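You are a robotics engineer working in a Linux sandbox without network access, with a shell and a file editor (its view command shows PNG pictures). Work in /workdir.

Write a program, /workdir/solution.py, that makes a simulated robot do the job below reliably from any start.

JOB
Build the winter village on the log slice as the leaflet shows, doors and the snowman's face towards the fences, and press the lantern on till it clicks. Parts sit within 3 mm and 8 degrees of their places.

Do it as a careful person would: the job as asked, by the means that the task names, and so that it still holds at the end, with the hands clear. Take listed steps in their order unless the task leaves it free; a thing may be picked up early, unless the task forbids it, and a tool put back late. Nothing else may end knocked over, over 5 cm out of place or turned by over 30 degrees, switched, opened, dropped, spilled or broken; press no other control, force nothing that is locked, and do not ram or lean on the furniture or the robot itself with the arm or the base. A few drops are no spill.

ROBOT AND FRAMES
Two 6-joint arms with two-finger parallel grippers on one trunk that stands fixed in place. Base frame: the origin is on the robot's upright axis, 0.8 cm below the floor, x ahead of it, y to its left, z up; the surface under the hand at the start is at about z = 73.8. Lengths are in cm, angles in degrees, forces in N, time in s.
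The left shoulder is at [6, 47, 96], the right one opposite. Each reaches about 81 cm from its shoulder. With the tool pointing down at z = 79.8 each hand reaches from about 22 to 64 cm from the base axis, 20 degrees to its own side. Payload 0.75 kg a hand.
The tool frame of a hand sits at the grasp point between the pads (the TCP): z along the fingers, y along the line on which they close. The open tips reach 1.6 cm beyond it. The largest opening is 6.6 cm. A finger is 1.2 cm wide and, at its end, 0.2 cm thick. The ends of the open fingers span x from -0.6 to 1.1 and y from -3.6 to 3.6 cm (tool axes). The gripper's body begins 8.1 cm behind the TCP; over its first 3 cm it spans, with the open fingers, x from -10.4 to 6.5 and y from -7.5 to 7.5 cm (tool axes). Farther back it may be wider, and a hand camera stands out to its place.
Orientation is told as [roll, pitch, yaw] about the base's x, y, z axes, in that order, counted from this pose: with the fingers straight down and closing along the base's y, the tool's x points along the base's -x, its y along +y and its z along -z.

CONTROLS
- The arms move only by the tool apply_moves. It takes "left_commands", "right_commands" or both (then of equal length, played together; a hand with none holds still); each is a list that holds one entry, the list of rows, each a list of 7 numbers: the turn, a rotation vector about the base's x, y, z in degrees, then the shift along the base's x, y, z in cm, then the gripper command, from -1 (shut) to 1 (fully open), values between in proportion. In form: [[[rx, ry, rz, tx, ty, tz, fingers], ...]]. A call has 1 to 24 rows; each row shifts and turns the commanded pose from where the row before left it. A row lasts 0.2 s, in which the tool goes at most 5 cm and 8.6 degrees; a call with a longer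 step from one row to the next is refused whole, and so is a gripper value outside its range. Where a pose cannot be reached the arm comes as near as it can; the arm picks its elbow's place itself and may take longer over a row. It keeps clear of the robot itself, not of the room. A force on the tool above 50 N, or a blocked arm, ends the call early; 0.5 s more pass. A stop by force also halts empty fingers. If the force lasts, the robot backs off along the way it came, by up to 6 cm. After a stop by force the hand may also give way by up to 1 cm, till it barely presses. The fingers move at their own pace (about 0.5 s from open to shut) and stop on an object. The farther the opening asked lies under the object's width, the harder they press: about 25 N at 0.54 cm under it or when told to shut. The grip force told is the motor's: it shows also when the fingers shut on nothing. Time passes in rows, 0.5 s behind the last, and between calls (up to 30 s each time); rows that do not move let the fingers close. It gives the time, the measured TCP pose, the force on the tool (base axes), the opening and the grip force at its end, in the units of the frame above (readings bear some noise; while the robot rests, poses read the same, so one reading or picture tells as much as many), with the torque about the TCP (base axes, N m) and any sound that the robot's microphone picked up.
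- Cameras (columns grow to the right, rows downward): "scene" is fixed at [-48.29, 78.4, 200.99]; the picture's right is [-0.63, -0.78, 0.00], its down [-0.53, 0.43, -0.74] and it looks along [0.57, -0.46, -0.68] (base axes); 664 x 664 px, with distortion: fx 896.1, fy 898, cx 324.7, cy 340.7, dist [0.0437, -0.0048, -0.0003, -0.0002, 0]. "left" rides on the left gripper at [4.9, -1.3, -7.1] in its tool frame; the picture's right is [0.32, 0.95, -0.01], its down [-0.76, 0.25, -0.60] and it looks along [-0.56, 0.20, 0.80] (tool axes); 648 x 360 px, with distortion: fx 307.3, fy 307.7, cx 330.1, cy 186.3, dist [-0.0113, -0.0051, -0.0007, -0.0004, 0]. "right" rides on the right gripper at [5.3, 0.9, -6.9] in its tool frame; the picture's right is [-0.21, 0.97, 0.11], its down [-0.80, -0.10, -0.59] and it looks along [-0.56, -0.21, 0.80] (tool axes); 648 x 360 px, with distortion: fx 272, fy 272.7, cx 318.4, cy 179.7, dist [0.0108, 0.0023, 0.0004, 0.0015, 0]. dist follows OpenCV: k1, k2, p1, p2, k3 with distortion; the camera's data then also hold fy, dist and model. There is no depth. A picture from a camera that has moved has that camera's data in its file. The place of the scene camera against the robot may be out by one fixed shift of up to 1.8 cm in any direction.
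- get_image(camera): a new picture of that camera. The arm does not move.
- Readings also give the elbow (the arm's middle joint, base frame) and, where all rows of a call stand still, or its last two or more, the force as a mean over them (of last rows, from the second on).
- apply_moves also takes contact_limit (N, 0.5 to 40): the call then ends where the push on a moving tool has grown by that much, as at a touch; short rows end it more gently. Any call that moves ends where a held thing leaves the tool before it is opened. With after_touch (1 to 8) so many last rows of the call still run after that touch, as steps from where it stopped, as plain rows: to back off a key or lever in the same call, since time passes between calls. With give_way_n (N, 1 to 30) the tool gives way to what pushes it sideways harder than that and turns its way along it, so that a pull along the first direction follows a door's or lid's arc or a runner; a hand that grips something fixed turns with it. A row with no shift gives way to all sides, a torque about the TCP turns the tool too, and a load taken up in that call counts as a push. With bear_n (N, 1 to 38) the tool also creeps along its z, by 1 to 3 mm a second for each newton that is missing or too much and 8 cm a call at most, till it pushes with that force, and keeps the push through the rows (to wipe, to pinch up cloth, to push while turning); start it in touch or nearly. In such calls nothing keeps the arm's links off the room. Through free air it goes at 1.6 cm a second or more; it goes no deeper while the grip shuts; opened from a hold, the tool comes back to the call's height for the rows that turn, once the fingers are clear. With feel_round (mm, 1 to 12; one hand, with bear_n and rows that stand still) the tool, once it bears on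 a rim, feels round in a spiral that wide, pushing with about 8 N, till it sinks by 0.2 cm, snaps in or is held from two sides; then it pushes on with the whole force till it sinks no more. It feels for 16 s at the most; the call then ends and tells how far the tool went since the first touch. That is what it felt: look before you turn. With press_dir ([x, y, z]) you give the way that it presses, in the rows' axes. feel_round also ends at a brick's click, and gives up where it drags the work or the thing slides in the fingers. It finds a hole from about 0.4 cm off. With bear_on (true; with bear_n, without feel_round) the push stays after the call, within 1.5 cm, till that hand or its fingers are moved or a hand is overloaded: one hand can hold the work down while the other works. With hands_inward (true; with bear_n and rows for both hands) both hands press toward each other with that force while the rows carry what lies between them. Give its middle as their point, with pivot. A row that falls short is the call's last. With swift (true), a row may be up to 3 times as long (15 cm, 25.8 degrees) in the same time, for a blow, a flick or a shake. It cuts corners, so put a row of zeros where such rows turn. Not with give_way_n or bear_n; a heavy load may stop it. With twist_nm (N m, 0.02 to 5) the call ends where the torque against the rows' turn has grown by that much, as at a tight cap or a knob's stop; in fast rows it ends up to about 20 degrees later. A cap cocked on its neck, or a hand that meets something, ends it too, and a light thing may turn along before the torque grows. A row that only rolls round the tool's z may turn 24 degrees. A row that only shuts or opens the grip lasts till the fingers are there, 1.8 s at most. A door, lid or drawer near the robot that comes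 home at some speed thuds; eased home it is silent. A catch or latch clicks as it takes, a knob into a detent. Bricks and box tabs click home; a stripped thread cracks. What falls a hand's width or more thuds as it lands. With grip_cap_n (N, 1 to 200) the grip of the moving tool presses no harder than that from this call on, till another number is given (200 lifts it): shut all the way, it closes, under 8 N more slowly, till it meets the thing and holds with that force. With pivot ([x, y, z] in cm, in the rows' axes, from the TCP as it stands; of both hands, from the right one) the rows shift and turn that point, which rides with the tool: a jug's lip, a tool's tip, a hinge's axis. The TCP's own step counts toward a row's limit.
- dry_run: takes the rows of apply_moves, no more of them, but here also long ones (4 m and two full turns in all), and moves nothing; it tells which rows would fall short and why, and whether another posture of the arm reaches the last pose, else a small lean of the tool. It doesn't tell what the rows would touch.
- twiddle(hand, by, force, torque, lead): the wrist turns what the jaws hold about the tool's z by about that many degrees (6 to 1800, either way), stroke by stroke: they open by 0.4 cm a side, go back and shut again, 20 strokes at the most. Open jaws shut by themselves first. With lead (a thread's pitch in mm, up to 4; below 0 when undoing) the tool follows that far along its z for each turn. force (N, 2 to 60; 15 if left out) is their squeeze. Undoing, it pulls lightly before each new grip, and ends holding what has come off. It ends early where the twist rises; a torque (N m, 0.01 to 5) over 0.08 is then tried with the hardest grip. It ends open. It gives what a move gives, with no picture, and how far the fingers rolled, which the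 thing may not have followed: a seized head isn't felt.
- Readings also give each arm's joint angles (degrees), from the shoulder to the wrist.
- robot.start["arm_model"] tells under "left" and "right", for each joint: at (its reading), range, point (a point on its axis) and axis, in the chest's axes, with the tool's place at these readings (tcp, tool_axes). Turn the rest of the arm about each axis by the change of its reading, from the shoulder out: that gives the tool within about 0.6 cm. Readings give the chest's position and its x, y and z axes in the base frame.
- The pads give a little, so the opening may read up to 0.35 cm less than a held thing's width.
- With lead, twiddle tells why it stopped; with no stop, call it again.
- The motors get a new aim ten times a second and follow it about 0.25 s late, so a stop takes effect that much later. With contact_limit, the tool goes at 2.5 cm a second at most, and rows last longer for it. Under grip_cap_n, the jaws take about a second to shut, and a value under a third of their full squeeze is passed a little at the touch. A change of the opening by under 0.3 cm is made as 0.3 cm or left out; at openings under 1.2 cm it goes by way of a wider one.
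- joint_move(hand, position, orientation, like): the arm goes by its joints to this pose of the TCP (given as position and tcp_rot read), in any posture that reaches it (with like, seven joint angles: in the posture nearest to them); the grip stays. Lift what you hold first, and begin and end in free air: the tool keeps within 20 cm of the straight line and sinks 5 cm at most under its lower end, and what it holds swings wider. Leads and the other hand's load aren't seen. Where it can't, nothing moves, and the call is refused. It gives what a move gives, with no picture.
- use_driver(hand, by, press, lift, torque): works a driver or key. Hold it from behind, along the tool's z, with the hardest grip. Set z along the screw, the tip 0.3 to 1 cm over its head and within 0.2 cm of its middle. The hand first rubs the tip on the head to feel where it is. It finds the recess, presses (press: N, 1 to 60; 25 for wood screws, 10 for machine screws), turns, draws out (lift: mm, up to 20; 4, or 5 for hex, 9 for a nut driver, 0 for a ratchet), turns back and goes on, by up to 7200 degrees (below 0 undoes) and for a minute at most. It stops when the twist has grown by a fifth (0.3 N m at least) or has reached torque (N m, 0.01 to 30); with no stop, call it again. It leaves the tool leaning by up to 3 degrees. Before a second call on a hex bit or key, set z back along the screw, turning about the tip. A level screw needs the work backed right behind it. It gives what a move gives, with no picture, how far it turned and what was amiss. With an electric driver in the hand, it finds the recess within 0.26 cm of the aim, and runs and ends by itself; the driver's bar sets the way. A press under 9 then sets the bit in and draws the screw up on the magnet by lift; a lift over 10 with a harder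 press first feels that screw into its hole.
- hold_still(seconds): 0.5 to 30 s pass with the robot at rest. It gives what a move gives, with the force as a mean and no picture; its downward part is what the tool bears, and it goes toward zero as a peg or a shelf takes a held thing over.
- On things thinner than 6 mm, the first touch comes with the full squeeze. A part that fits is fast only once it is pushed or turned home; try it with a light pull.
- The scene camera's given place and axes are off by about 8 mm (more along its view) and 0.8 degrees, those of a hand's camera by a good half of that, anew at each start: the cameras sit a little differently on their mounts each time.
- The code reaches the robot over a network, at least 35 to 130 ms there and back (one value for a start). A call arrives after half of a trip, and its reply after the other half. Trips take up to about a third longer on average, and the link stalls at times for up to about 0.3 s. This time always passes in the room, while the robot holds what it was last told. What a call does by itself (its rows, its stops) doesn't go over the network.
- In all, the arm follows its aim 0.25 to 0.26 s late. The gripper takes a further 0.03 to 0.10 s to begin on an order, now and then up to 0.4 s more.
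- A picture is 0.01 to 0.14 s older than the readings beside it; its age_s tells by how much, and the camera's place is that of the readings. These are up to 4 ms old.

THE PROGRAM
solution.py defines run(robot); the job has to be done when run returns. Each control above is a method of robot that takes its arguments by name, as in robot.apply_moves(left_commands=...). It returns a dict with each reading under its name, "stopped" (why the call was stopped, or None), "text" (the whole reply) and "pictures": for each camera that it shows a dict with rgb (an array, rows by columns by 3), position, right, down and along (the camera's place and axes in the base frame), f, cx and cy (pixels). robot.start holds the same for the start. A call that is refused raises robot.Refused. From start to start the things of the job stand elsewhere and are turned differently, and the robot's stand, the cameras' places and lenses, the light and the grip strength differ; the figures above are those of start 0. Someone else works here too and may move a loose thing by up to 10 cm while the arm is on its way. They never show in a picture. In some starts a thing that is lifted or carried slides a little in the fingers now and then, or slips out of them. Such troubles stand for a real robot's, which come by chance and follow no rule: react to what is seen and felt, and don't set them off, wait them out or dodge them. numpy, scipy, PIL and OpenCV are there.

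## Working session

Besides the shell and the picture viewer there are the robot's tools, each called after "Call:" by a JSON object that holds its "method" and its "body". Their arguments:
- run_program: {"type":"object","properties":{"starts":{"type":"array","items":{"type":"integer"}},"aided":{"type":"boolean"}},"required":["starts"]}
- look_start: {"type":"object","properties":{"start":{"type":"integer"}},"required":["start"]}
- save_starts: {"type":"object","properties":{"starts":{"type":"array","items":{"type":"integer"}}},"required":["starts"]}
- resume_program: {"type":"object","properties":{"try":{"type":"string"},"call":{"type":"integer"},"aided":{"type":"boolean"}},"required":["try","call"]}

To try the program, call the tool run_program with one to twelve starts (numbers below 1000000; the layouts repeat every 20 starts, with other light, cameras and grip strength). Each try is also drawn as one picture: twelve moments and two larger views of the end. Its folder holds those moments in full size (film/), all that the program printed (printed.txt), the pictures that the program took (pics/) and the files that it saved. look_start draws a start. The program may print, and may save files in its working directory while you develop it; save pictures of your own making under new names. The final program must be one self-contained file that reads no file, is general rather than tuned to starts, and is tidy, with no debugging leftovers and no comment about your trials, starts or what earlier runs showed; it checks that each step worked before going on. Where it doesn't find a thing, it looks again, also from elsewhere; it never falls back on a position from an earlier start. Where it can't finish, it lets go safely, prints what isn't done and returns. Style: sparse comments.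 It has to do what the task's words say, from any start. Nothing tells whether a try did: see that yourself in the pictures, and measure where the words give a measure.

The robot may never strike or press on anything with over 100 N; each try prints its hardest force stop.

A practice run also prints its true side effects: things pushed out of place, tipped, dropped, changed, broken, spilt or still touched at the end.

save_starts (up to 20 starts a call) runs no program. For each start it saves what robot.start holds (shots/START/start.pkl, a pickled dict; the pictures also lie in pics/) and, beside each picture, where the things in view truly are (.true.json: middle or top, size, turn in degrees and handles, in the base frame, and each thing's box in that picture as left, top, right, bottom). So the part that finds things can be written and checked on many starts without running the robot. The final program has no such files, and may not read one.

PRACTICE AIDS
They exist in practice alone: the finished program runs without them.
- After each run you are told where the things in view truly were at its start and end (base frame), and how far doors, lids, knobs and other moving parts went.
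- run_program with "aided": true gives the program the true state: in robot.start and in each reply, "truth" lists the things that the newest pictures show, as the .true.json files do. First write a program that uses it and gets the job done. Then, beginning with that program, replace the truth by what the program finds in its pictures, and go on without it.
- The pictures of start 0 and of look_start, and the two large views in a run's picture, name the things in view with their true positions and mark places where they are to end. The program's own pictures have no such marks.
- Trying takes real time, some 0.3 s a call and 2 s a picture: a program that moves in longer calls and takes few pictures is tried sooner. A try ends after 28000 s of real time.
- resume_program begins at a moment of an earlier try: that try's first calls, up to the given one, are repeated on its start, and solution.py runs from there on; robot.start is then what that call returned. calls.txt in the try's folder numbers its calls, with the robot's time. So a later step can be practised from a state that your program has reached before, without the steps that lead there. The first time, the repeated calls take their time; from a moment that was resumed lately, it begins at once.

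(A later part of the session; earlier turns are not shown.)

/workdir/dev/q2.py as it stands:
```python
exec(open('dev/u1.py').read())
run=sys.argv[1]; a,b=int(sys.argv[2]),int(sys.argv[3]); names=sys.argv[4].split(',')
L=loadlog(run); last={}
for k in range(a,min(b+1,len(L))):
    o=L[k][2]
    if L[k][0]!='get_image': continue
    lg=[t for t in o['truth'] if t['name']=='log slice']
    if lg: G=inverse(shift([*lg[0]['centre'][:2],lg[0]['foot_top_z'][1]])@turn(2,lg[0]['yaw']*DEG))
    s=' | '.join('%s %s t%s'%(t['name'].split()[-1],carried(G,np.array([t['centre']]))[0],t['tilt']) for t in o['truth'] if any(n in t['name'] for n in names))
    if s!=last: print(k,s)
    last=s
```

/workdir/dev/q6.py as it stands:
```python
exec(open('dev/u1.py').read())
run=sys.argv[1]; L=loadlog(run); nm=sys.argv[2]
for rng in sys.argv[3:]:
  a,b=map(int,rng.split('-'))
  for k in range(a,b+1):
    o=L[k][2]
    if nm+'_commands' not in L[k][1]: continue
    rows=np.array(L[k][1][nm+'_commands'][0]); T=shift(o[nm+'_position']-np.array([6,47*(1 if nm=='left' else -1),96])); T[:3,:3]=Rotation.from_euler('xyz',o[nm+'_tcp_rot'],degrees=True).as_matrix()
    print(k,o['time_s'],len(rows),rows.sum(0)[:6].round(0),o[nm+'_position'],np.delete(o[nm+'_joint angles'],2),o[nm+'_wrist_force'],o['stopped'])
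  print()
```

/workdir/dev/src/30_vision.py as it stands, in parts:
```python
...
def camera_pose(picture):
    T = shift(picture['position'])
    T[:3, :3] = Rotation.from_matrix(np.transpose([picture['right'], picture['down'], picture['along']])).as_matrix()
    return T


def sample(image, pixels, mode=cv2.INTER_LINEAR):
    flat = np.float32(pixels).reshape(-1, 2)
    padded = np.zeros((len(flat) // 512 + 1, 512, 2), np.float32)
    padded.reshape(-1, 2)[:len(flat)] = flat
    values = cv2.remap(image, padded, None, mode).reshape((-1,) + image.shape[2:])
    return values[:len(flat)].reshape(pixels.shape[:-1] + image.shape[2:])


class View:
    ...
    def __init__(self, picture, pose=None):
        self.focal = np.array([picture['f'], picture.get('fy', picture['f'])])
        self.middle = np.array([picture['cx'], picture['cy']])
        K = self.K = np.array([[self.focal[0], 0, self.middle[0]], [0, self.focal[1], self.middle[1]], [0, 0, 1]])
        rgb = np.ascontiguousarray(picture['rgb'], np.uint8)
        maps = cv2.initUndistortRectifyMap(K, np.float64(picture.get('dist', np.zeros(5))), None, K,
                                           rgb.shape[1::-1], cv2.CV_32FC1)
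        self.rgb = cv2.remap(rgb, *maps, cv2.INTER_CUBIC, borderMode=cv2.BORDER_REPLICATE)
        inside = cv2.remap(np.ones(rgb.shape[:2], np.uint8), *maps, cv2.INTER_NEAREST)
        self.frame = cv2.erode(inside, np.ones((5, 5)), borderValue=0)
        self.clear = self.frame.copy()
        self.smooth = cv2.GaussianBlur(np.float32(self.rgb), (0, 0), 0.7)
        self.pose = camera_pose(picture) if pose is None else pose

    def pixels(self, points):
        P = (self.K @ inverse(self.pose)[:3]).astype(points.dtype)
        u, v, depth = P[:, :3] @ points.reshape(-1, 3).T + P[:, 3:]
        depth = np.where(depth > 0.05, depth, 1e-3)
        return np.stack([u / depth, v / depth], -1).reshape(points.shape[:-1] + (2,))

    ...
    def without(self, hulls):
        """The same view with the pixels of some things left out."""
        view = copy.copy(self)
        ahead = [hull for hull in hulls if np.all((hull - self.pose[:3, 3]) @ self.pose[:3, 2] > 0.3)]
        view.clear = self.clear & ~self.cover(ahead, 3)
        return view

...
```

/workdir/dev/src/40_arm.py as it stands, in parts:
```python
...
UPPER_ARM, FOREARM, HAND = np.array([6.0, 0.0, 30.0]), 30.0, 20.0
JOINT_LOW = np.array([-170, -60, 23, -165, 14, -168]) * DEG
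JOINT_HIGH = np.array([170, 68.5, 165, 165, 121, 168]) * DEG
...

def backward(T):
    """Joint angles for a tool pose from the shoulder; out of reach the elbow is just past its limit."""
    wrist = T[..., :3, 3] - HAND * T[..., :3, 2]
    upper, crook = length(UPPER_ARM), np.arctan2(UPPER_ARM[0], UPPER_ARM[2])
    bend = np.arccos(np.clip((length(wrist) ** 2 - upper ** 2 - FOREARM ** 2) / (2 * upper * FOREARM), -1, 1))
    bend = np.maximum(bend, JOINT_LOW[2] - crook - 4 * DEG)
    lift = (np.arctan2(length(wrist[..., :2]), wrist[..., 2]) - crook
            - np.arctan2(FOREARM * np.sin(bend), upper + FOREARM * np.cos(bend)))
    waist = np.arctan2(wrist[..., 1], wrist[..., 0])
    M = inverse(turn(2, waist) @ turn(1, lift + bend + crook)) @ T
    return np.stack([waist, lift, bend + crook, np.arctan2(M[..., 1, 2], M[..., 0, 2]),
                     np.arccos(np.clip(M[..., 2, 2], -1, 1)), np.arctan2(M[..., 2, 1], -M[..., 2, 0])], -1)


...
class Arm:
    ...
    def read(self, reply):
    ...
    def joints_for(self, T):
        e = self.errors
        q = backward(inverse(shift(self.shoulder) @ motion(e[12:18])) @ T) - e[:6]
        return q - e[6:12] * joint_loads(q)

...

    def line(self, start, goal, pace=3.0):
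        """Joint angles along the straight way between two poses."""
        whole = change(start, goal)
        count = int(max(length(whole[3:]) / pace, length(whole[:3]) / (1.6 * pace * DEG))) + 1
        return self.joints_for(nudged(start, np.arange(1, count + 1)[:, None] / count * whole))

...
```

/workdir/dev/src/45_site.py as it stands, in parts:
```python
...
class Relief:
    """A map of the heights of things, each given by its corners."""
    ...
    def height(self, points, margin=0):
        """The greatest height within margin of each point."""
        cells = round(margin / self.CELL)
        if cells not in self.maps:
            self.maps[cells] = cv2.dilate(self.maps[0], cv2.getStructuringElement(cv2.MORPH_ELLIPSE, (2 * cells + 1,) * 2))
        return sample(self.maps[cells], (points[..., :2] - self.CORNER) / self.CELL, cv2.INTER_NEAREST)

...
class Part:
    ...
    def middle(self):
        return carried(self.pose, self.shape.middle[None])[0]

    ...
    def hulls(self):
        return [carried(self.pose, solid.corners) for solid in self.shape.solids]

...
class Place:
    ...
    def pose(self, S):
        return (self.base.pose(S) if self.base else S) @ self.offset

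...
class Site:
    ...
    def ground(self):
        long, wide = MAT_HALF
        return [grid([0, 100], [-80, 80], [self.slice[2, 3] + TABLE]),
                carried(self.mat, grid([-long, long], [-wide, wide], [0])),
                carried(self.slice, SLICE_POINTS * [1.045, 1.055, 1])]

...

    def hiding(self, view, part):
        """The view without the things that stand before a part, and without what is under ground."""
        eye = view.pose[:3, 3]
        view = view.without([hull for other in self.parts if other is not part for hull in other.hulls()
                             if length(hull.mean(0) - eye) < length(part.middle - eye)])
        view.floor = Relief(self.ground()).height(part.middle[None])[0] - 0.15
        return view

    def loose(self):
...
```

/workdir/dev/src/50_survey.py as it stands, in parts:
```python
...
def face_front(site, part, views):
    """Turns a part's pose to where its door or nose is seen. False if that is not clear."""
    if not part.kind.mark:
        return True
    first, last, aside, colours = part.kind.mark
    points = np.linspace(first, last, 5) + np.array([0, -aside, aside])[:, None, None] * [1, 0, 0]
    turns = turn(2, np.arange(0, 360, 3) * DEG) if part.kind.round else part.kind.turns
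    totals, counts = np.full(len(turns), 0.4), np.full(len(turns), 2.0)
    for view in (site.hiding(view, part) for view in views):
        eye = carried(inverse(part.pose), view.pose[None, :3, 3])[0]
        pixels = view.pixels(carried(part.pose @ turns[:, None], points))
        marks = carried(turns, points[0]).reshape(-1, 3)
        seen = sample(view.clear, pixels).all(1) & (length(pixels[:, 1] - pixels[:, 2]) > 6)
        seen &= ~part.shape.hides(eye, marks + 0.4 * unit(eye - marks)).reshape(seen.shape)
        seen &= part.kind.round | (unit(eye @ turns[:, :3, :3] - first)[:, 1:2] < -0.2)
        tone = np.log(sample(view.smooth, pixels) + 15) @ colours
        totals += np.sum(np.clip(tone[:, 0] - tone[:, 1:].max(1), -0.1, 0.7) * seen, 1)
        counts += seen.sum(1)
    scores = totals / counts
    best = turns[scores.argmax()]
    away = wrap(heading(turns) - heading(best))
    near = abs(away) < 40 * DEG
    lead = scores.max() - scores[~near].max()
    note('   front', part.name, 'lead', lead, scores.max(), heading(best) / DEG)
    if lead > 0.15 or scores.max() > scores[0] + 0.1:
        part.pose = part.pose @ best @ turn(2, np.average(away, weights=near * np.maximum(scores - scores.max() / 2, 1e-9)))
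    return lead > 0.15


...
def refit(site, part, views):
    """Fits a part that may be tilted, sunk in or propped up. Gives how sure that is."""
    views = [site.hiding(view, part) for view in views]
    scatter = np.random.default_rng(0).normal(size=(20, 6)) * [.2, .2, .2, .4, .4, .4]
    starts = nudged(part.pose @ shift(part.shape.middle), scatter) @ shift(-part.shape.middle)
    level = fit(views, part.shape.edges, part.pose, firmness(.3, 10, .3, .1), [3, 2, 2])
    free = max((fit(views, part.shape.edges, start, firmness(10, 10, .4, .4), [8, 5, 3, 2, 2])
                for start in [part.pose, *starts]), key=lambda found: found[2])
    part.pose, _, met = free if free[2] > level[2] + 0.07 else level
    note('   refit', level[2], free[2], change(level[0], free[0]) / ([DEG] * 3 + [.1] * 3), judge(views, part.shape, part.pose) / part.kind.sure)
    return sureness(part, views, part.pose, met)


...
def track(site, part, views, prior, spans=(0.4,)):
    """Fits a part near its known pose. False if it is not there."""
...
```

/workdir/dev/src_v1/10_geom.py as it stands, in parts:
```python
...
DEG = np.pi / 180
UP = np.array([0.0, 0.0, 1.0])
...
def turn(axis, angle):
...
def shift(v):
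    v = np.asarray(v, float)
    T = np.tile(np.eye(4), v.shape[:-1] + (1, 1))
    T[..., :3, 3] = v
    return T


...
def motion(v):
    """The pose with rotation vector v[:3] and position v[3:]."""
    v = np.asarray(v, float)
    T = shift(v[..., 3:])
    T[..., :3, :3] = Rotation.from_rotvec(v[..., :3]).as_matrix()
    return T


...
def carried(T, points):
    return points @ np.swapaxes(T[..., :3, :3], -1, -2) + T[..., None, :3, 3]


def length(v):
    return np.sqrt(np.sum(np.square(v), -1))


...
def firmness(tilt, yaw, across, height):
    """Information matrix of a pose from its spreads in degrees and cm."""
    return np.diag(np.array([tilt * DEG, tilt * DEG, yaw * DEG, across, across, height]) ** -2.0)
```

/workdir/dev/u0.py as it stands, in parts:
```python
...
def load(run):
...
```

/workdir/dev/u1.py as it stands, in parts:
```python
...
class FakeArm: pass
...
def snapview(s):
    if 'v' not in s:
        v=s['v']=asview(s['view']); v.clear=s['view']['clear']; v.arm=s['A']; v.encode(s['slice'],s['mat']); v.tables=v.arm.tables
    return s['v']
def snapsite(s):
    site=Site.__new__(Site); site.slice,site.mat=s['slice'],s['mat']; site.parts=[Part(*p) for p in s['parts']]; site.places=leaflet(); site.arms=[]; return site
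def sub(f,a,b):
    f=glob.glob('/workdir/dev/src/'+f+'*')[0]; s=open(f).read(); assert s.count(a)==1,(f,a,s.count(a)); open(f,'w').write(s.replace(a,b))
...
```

```bash
cd /workdir && cp -r dev/src dev/src_v2 && cat > dev/e1.py <<'E'
exec(open('dev/u1.py').read())
# arm
sub('40',"[-170, -60, 23, -165, 14, -168]","[-170, -60, 27, -165, 14, -168]")
sub('40','''def backward(T):
    """Joint angles for a tool pose from the shoulder; out of reach the elbow is just past its limit."""''','''def backward(T, straightest=0):
    """Joint angles for a tool pose from the shoulder, or the nearest with the elbow at its straightest."""''')
sub('40',"np.maximum(bend, JOINT_LOW[2] - crook - 4 * DEG)","np.maximum(bend, straightest - crook)")
sub('40',"motion(e[12:18])) @ T) - e[:6]","motion(e[12:18])) @ T, JOINT_LOW[2] - 2 * DEG) - e[:6]")
sub('40','''    def line(self, start, goal''','''    def unlock(self):
        """Bends the elbow again if it has snapped through straight."""
        angles = np.array(self.reply[self.name + '_joint angles'])
        if angles[3] < 14:
            position = self.reply[self.name + '_position'] + 4 * UP - 5 * turn(2, self.q[0])[:3, 0]
            self.read(self.robot.joint_move(hand=self.name, position=position.tolist(), orientation=self.reply[self.name + '_tcp_rot'],
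                                            like=(angles + [0, -25, 0, 45, 0, -20, 0]).tolist()))
            self.strain = np.zeros(6)

    def line(self, start, goal''')
# views of trees
sub('30','''        self.focal = np.array([picture['f'], picture.get('fy', picture['f'])])
        self.middle = np.array([picture['cx'], picture['cy']])
        K = self.K = np.array([[self.focal[0], 0, self.middle[0]], [0, self.focal[1], self.middle[1]], [0, 0, 1]])
        rgb = np.ascontiguousarray(picture['rgb'], np.uint8)
        maps = cv2.initUndistortRectifyMap(K, np.float64(picture.get('dist', np.zeros(5))), None, K,
                                           rgb.shape[1::-1], cv2.CV_32FC1)
        self.rgb = cv2.remap(rgb, *maps, cv2.INTER_CUBIC, borderMode=cv2.BORDER_REPLICATE)
        inside = cv2.remap(np.ones(rgb.shape[:2], np.uint8), *maps, cv2.INTER_NEAREST)
        self.frame = cv2.erode(inside, np.ones((5, 5)), borderValue=0)
        self.clear = self.frame.copy()
        self.smooth = cv2.GaussianBlur(np.float32(self.rgb), (0, 0), 0.7)
        self.pose = camera_pose(picture) if pose is None else pose
''','''        self.set_lens(np.array([picture['f'], picture.get('fy', picture['f'])]), np.array([picture['cx'], picture['cy']]))
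        rgb = np.ascontiguousarray(picture['rgb'], np.uint8)
        maps = cv2.initUndistortRectifyMap(self.K, np.float64(picture.get('dist', np.zeros(5))), None, self.K,
                                           rgb.shape[1::-1], cv2.CV_32FC1)
        self.set_colours(cv2.remap(rgb, *maps, cv2.INTER_CUBIC, borderMode=cv2.BORDER_REPLICATE))
        inside = cv2.remap(np.ones(rgb.shape[:2], np.uint8), *maps, cv2.INTER_NEAREST)
        self.frame = cv2.erode(inside, np.ones((5, 5)), borderValue=0)
        self.clear = self.frame.copy()
        self.pose = camera_pose(picture) if pose is None else pose

    def set_lens(self, focal, middle):
        self.focal, self.middle = focal, middle
        self.K = np.array([[focal[0], 0, middle[0]], [0, focal[1], middle[1]], [0, 0, 1]])

    def set_colours(self, rgb):
        self.rgb, self.smooth = rgb, cv2.GaussianBlur(np.float32(rgb), (0, 0), 0.7)

    def coarsened(self, size):
        """The same view with larger pixels and without fine grain."""
        def shrunk(image, mode=cv2.INTER_NEAREST):
            return cv2.resize(image, None, None, 1 / size, 1 / size, mode)

        view = copy.copy(self)
        view.set_lens(self.focal / size, (self.middle + 0.5) / size - 0.5)
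        view.set_colours(shrunk(cv2.medianBlur(self.rgb, 2 * round(2 * size) + 1), cv2.INTER_AREA))
        view.frame, view.clear, view.codes = map(shrunk, (self.frame, self.clear, self.codes))
        return view
''')
sub('45','''    def hiding(self, view, part):
        """The view without the things that stand before a part, and without what is under ground."""
        eye = view.pose[:3, 3]
        view = view.without([hull for other in self.parts if other is not part for hull in other.hulls()
                             if length(hull.mean(0) - eye) < length(part.middle - eye)])
        view.floor = Relief(self.ground()).height(part.middle[None])[0] - 0.15
        return view
''','''    def focused(self, views, part):
        """The views without the things that stand before a part, and without what is under ground.

        Bristles have an outline only in a coarse picture, so each view of a tree is split in two.
        """
        floor, found = Relief(self.ground()).height(part.middle[None])[0] - 0.15, []
        for view in views:
            eye = view.pose[:3, 3]
            view = view.without([hull for other in self.parts if other is not part for hull in other.hulls()
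                                 if length(hull.mean(0) - eye) < length(part.middle - eye)])
            view.floor = floor
            if part.name in ('fir', 'spruce'):
                found.append(view.coarsened(np.clip(0.11 * view.focal[0] / length(part.middle - eye), 1, 6)))
                view = view.without([carried(part.pose, part.shape.solids[1].corners * [1.1, 1.1, 1])])
            found.append(view)
        return found
''')
sub('50',"for view in (site.hiding(view, part) for view in views):","for view in site.focused(views, part):")
sub('50','''    views = [site.hiding(view, part) for view in views]
    scatter''','''    views = site.focused(views, part)
    scatter''')
sub('50','''    views = [site.hiding(view, part) for view in views]
    if not views:''','''    views = site.focused(views, part)
    if not views:''')
E
python3 dev/e1.py; cat > dev/q8.py <<'E'
exec(open('dev/u1.py').read())
D=pickle.load(open('tmp/trees.pkl','rb')); TB={}
LOG=[]
def note(*a): LOG.append(a)
res=collections.defaultdict(list); rng=np.random.default_rng(0); prev=None
for d in D:
    if d['tag']=='held': continue
    if d['run'] not in TB: TB[d['run']]={k:{None:v} for k,v in pickle.load(open(f"runs/{d['run']}/tables.pkl",'rb')).items()}
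    a=d['A']=FakeArm(); a.tables=TB[d['run']][d['arm']]; v=snapview(d); site=snapsite(d); p=site.parts[d['i']]; T=p.pose
    if d['tag']=='check':
        views=[v,prev[1]] if prev and prev[0]['run']==d['run'] and prev[0]['i']==d['i'] and d['n']-prev[0]['n']<4 else None; prev=(d,v)
        if not views: continue
        prior=firmness(2,5,.15,.15); spans=(.4,)
    else: views=[v]; prior=firmness(.3,3,.15,.04); spans=(.4,1.5)
    if not all(sample(u.clear,u.pixels(p.middle[None]))[0] for u in views): continue
    for case,off in (('true',.3),('false',4.5)):
        p.pose=shift(off*turn(2,rng.uniform(0,7))[:3,0])@T
        ok=track(site,p,views,prior,spans); m=LOG[-1][2].split(); e=p.middle-Part(p.name,T).middle
        res[p.name,d['tag'],case].append([ok,float(m[1]),float(m[3]),length(e[:2])*10,e[2]*10])
for k in sorted(res):
    r=np.array(res[k]); print(k,len(r),'ok %.2f'%r[:,0].mean(),'met',np.quantile(r[:,1],[0,.05,.5,.95,1]),'judge',np.quantile(r[:,2],[0,.05,.5,.95,1]),'xy',np.quantile(r[:,3],[.5,.9,1]),'z',np.quantile(r[:,4],[0,.5,1]))
E
time python3 dev/q8.py
```

```text
('fir', 'check', 'false') 23 ok 0.00 met [0.14 0.14 0.26 0.36 0.37] judge [0. 0. 0. 0. 0.] xy [45. 45. 45.] z [0. 0. 0.]
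('fir', 'check', 'true') 23 ok 1.00 met [0.62 0.66 0.74 0.81 0.82] judge [0.61 1.11 1.75 2.49 2.51] xy [1.53 3.5  4.03] z [-0.97  0.51  1.38]
('fir', 'pick', 'false') 81 ok 0.04 met [0.   0.13 0.28 0.45 0.56] judge [0.   0.   0.   0.25 0.5 ] xy [45. 45. 45.] z [-0.35  0.    0.11]
('fir', 'pick', 'true') 81 ok 0.99 met [0.36 0.5  0.68 0.79 0.84] judge [0.   0.53 1.33 1.87 2.19] xy [1.87 2.77 3.68] z [-0.72 -0.09  0.73]
('spruce', 'check', 'false') 29 ok 0.00 met [0.08 0.12 0.24 0.36 0.41] judge [0. 0. 0. 0. 0.] xy [45. 45. 45.] z [0. 0. 0.]
('spruce', 'check', 'true') 29 ok 1.00 met [0.62 0.67 0.76 0.84 0.85] judge [0.   0.28 2.11 2.64 2.67] xy [1.32 3.3  4.03] z [-0.5   0.56  1.73]
('spruce', 'pick', 'false') 92 ok 0.01 met [0.   0.   0.22 0.39 0.55] judge [0.   0.   0.   0.01 0.2 ] xy [45. 45. 45.] z [0.   0.   0.02]
('spruce', 'pick', 'true') 92 ok 1.00 met [0.42 0.54 0.69 0.82 0.84] judge [0.1  0.79 1.75 2.27 2.4 ] xy [1.72 4.57 5.67] z [-0.74 -0.05  0.5 ]
real	0m29.599s
user	0m32.581s
sys	0m1.667s
```

```bash
cd /workdir && dev/nt 013_start9 475 495 | cut -c1-150; python3 dev/q6.py 013_start9 left 476-486 | cut -c1-200; dev/nt 013_start3 200 235 | cut -c1-150;  python3 dev/q6.py 013_start3 left 203-212 | cut -c1-200; python3 dev/q2.py 013_start3 195 235 church
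```

```text
 475 track lantern met 0.73 judge 1.34 [-0.23 0.08 -0.07 -0.06 -0.86 -0.35]
 476 gripped 1.52 miss [ 0.67 -0.01 -1.05] [ 0.91 0.01 -0.69]
 479 hold met 0.79 slid 0.87 w 1.52 [-0.26 -1.12 0.06 -0.55 0.31 0.15] [-0.54 -0.02 0.11 -0.53 0.21 1.07]
 479 SLID
 482 hold met 0.73 slid 0.91 w 1.52 [ 0.14 2.09 -0.05 0.93 -0.08 -0.25] [ 0.24 0.25 -0.02 0.83 -0.31 -1.68]
 482 SLID
 482 track lamp post met 0.81 judge 0.00 [ 0.03 -0.03 0. -0.1 0.19 0.04]
 484 hold met 0.88 slid 0.88 w 1.52 [ 0.07 -0.03 -0.02 -0.02 -0.01 0.01] [ 0.09 -0.01 -0.08 0.05 -0.02 -0.1 ]
 484 track lamp post met 0.85 judge 0.47 [ 0.09 -0.03 0. 0.01 0.11 0.01]
 486 hold met 0.82 slid 0.73 w 1.52 [ 0.06 0.03 -0. 0.02 -0.01 -0. ] [-0.03 -0.25 0.12 -0.22 0.07 0.27]
 486 track lamp post met 0.86 judge 0.38 [ 0.07 0.04 -0.01 -0.05 -0.01 0.06]
 486 at mouth [-0.54 -0.31 3.66] [-0.54 -0.31 3.66] way [0.46 0.89] [ 0.25 -0.06 0.04]
 487 pecked [ 0.21 1.47 -1.02] [ 1.3 -1.7 2.6]
 488 pecked [ 0.43 1.53 -4.73] [ 2.9 -2.1 4.8]
 489 down [ 1.64 1.35 -0.15] [0.3 0.6 7.7]
 490 hold met 0.74 slid 0.69 w 1.52 [ 0.07 0.03 -0. 0.01 -0.01 0.01] [-1.02 -1.93 0.08 -1.43 0.61 1.51]
 490 RESULT lantern attempt 0
476 765.3 4 [0. 0. 0. 0. 0. 0.] [34.89, -0.97, 75.82] [ 58.1  55.4  59.    2.4  64.  -57.1] [2.9, -6.1, 5.0] None
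477 766.6 4 [-2. -2.  0.  1. -1.  4.] [34.93, -0.95, 76.88] [ 58.2  54.7  58.2   2.3  65.9 -56.9] [4.3, -6.6, -5.8] None
478 768.0 4 [ 0. -0.  0. -0.  0.  2.] [34.92, -0.94, 79.33] [ 58.2  52.3  57.9   2.2  68.5 -56.7] [0.1, 0.8, -6.9] None
480 773.5 24 [  2.   1. 148.   5.  14.   7.] [39.95, 12.83, 87.82] [46.7 31.9 78.7 -3.9 71.8 81.3] [10.9, -13.7, -0.8] None
481 776.1 10 [-0. -4. 58.  0.  6.  0.] [40.36, 18.64, 88.73] [ 42.1  25.5  88.   -6.1  70.4 135.6] [11.3, -10.6, -0.9] None
483 777.9 6 [ 3.  1. -0.  0. -0. -4.] [40.66, 18.81, 85.81] [ 42.3  29.4  87.8  -7.7  68.8 137. ] [-9.3, 8.9, 1.3] None
485 779.2 3 [ 0.  0. -0.  0.  0. -1.] [40.97, 18.7, 84.83] [ 42.3  30.9  87.3  -8.1  67.9 136.9] [-8.2, 8.0, 0.5] None

 201 track church met 0.82 judge 1.88 [-0.11 0.2 -0.06 -0.25 0.02 -0.21]
 203 track church met 0.80 judge 1.98 [-0.03 0.06 0.03 -0.25 -0.17 0.04]
 204 gripped 3.49 miss [-0.11 -0.3 0.34] [ 0.2 -0.14 0.48]
 206 SAYS stopped in row 4 (left hand): the held thing left the tool; the commanded pose is now the measured one
 207 DROPPED
 219 search church 16 2.13 (array([50.51, 35.41, 74.3 ]), np.float64(0.999999452680063))
 219 refit 0.85 0.85 [ 0. -0.01 -0. 0.01 0. 0. ] 2.11
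 219 refit 0.38 0.37 [13.88 4.47 -2.93 -0.96 2.69 -2.6 ] 0.57
 219 front church lead 0.52 0.56 180.00
 219 sits church [-251.8 -8.22 -17.03] tilt 0.12 turned 56.30
 219 sits church [-251.8 -8.22 -17.03] tilt 0.12 turned 56.30
 219 PLAN church left cost 0.05 grip 0 lean 0.00 
 222 track church met 0.81 judge 2.22 [-0.22 0.18 -0.12 -0.1 -0.22 0.12]
 224 track church met 0.80 judge 2.02 [-0.12 0.13 0. 0.08 -0.09 -0.37]
 226 track church met 0.80 judge 1.86 [-0.07 -0.02 0.08 -0.22 0.05 0.3 ]
 227 gripped 3.49 miss [-0.17 0.82 0.63] [-0.34 1.28 0.89]
 230 hold met 0.78 slid 0.79 w 3.49 [ 0.17 -0.07 0.1 -0.01 0.05 -0.04] [-0.01 -0.03 -0. -0. 0. -0.02]
 232 hold met 0.75 slid 0.74 w 3.49 [ 0.63 0.67 0.35 0.21 -0.09 -0.06] [ 0.15 0.05 0.08 0.06 -0.13 -0.05]
 234 hold met 0.76 slid 0.76 w 3.49 [ 0.68 0.64 0.16 0.23 -0.12 -0.09] [ 0.17 0.03 0.08 0.07 -0.15 -0.1 ]
204 324.1 4 [0. 0. 0. 0. 0. 0.] [50.4, 34.65, 78.44] [  15.    35.3   93.2    1.7   50.4 -143.3] [-6.3, 2.8, 4.0] None
205 325.4 4 [-1. -3. -0.  1. -0.  3.] [50.46, 34.64, 79.58] [  15.    34.1   92.7    1.7   52.1 -143.3] [-1.5, 0.1, -8.1] None
206 327.3 4 [-0.  0. -0. -0.  0.  3.] [50.47, 34.61, 82.18] [  15.    31.2   92.     1.7   55.6 -143.3] [7.5, -1.9, 0.5] stopped in row 4 (left hand): the held thing left the tool; the commanded pose 
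207 328.4 3 [0. 0. 0. 0. 0. 0.] [50.47, 34.61, 82.18] [  15.    31.2   92.     1.7   55.6 -143.3] [6.9, -1.8, -0.2] None
208 329.8 3 [0. 0. 0. 0. 0. 0.] [50.48, 34.61, 82.18] [  15.    31.2   92.     1.7   55.5 -143.3] [6.6, -0.8, 0.4] None
209 331.4 5 [-1. -3. -0.  1. -0.  6.] [50.89, 34.45, 87.27] [  15.    26.5   89.2    1.6   61.8 -143.2] [0.0, -0.5, -7.6] None
210 334.0 9 [-5.  7. 34. -0.  4. 10.] [50.99, 38.49, 96.67] [   8.2   21.5   78.4    5.8   81.2 -116.2] [-0.9, -0.8, -6.3] None
212 337.6 14 [-20.   2.  69.  -6.   1.  -2.] [44.99, 39.7, 96.33] [  2.4   1.6 109.7  19.8  56.7 -59.9] [11.8, -0.2, 1.2] None

195 church [-24.69   5.29   0.1 ] t0 | roof [-23.53  -5.37  -0.9 ] t0
211 church [-24.78   5.18   0.1 ] t0 | roof [-23.53  -5.37  -0.9 ] t0
230 church [-24.71   5.39   3.6 ] t0 | roof [-23.53  -5.37  -0.9 ] t0
232 church [1.32 5.21 6.7 ] t4 | roof [-23.53  -5.37  -0.9 ] t0
234 church [0.52 5.68 4.2 ] t4 | roof [-23.53  -5.37  -0.9 ] t0
```

```bash
cd /workdir && grep -B3 -A3 "left the tool" runs/013_start9/notes.txt | cut -c1-170; grep -c "left the tool" runs/0*/notes.txt | grep -v ":0"
```

```text
 508   810   68   press [0.45 0.48 0.55] [ 6.01 -5.55 16.97] 0.84
 509   811   68   SAYS heard: snap
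 509   811   68   press [-0.48  0.94 -0.14] [ 3.87 -2.95 17.27] 0.81
 510   812   68   SAYS stopped in row 1 (left hand): the held thing left the tool; the commanded pose is now the measured one
 516   823   68    slice 0.93 [-0.02 -0.    0.08 -0.1   0.19  0.  ]
 516   823   68    track lantern met 0.72 judge 0.81 [ 1.12  0.45  0.24  0.29 -0.15 -0.66]
 516   823   68   sits lantern [-0.64  0.18 -0.79] tilt 0.54 turned 0.37
runs/011_start2/notes.txt:1
runs/013_start3/notes.txt:1
runs/013_start9/notes.txt:1
```

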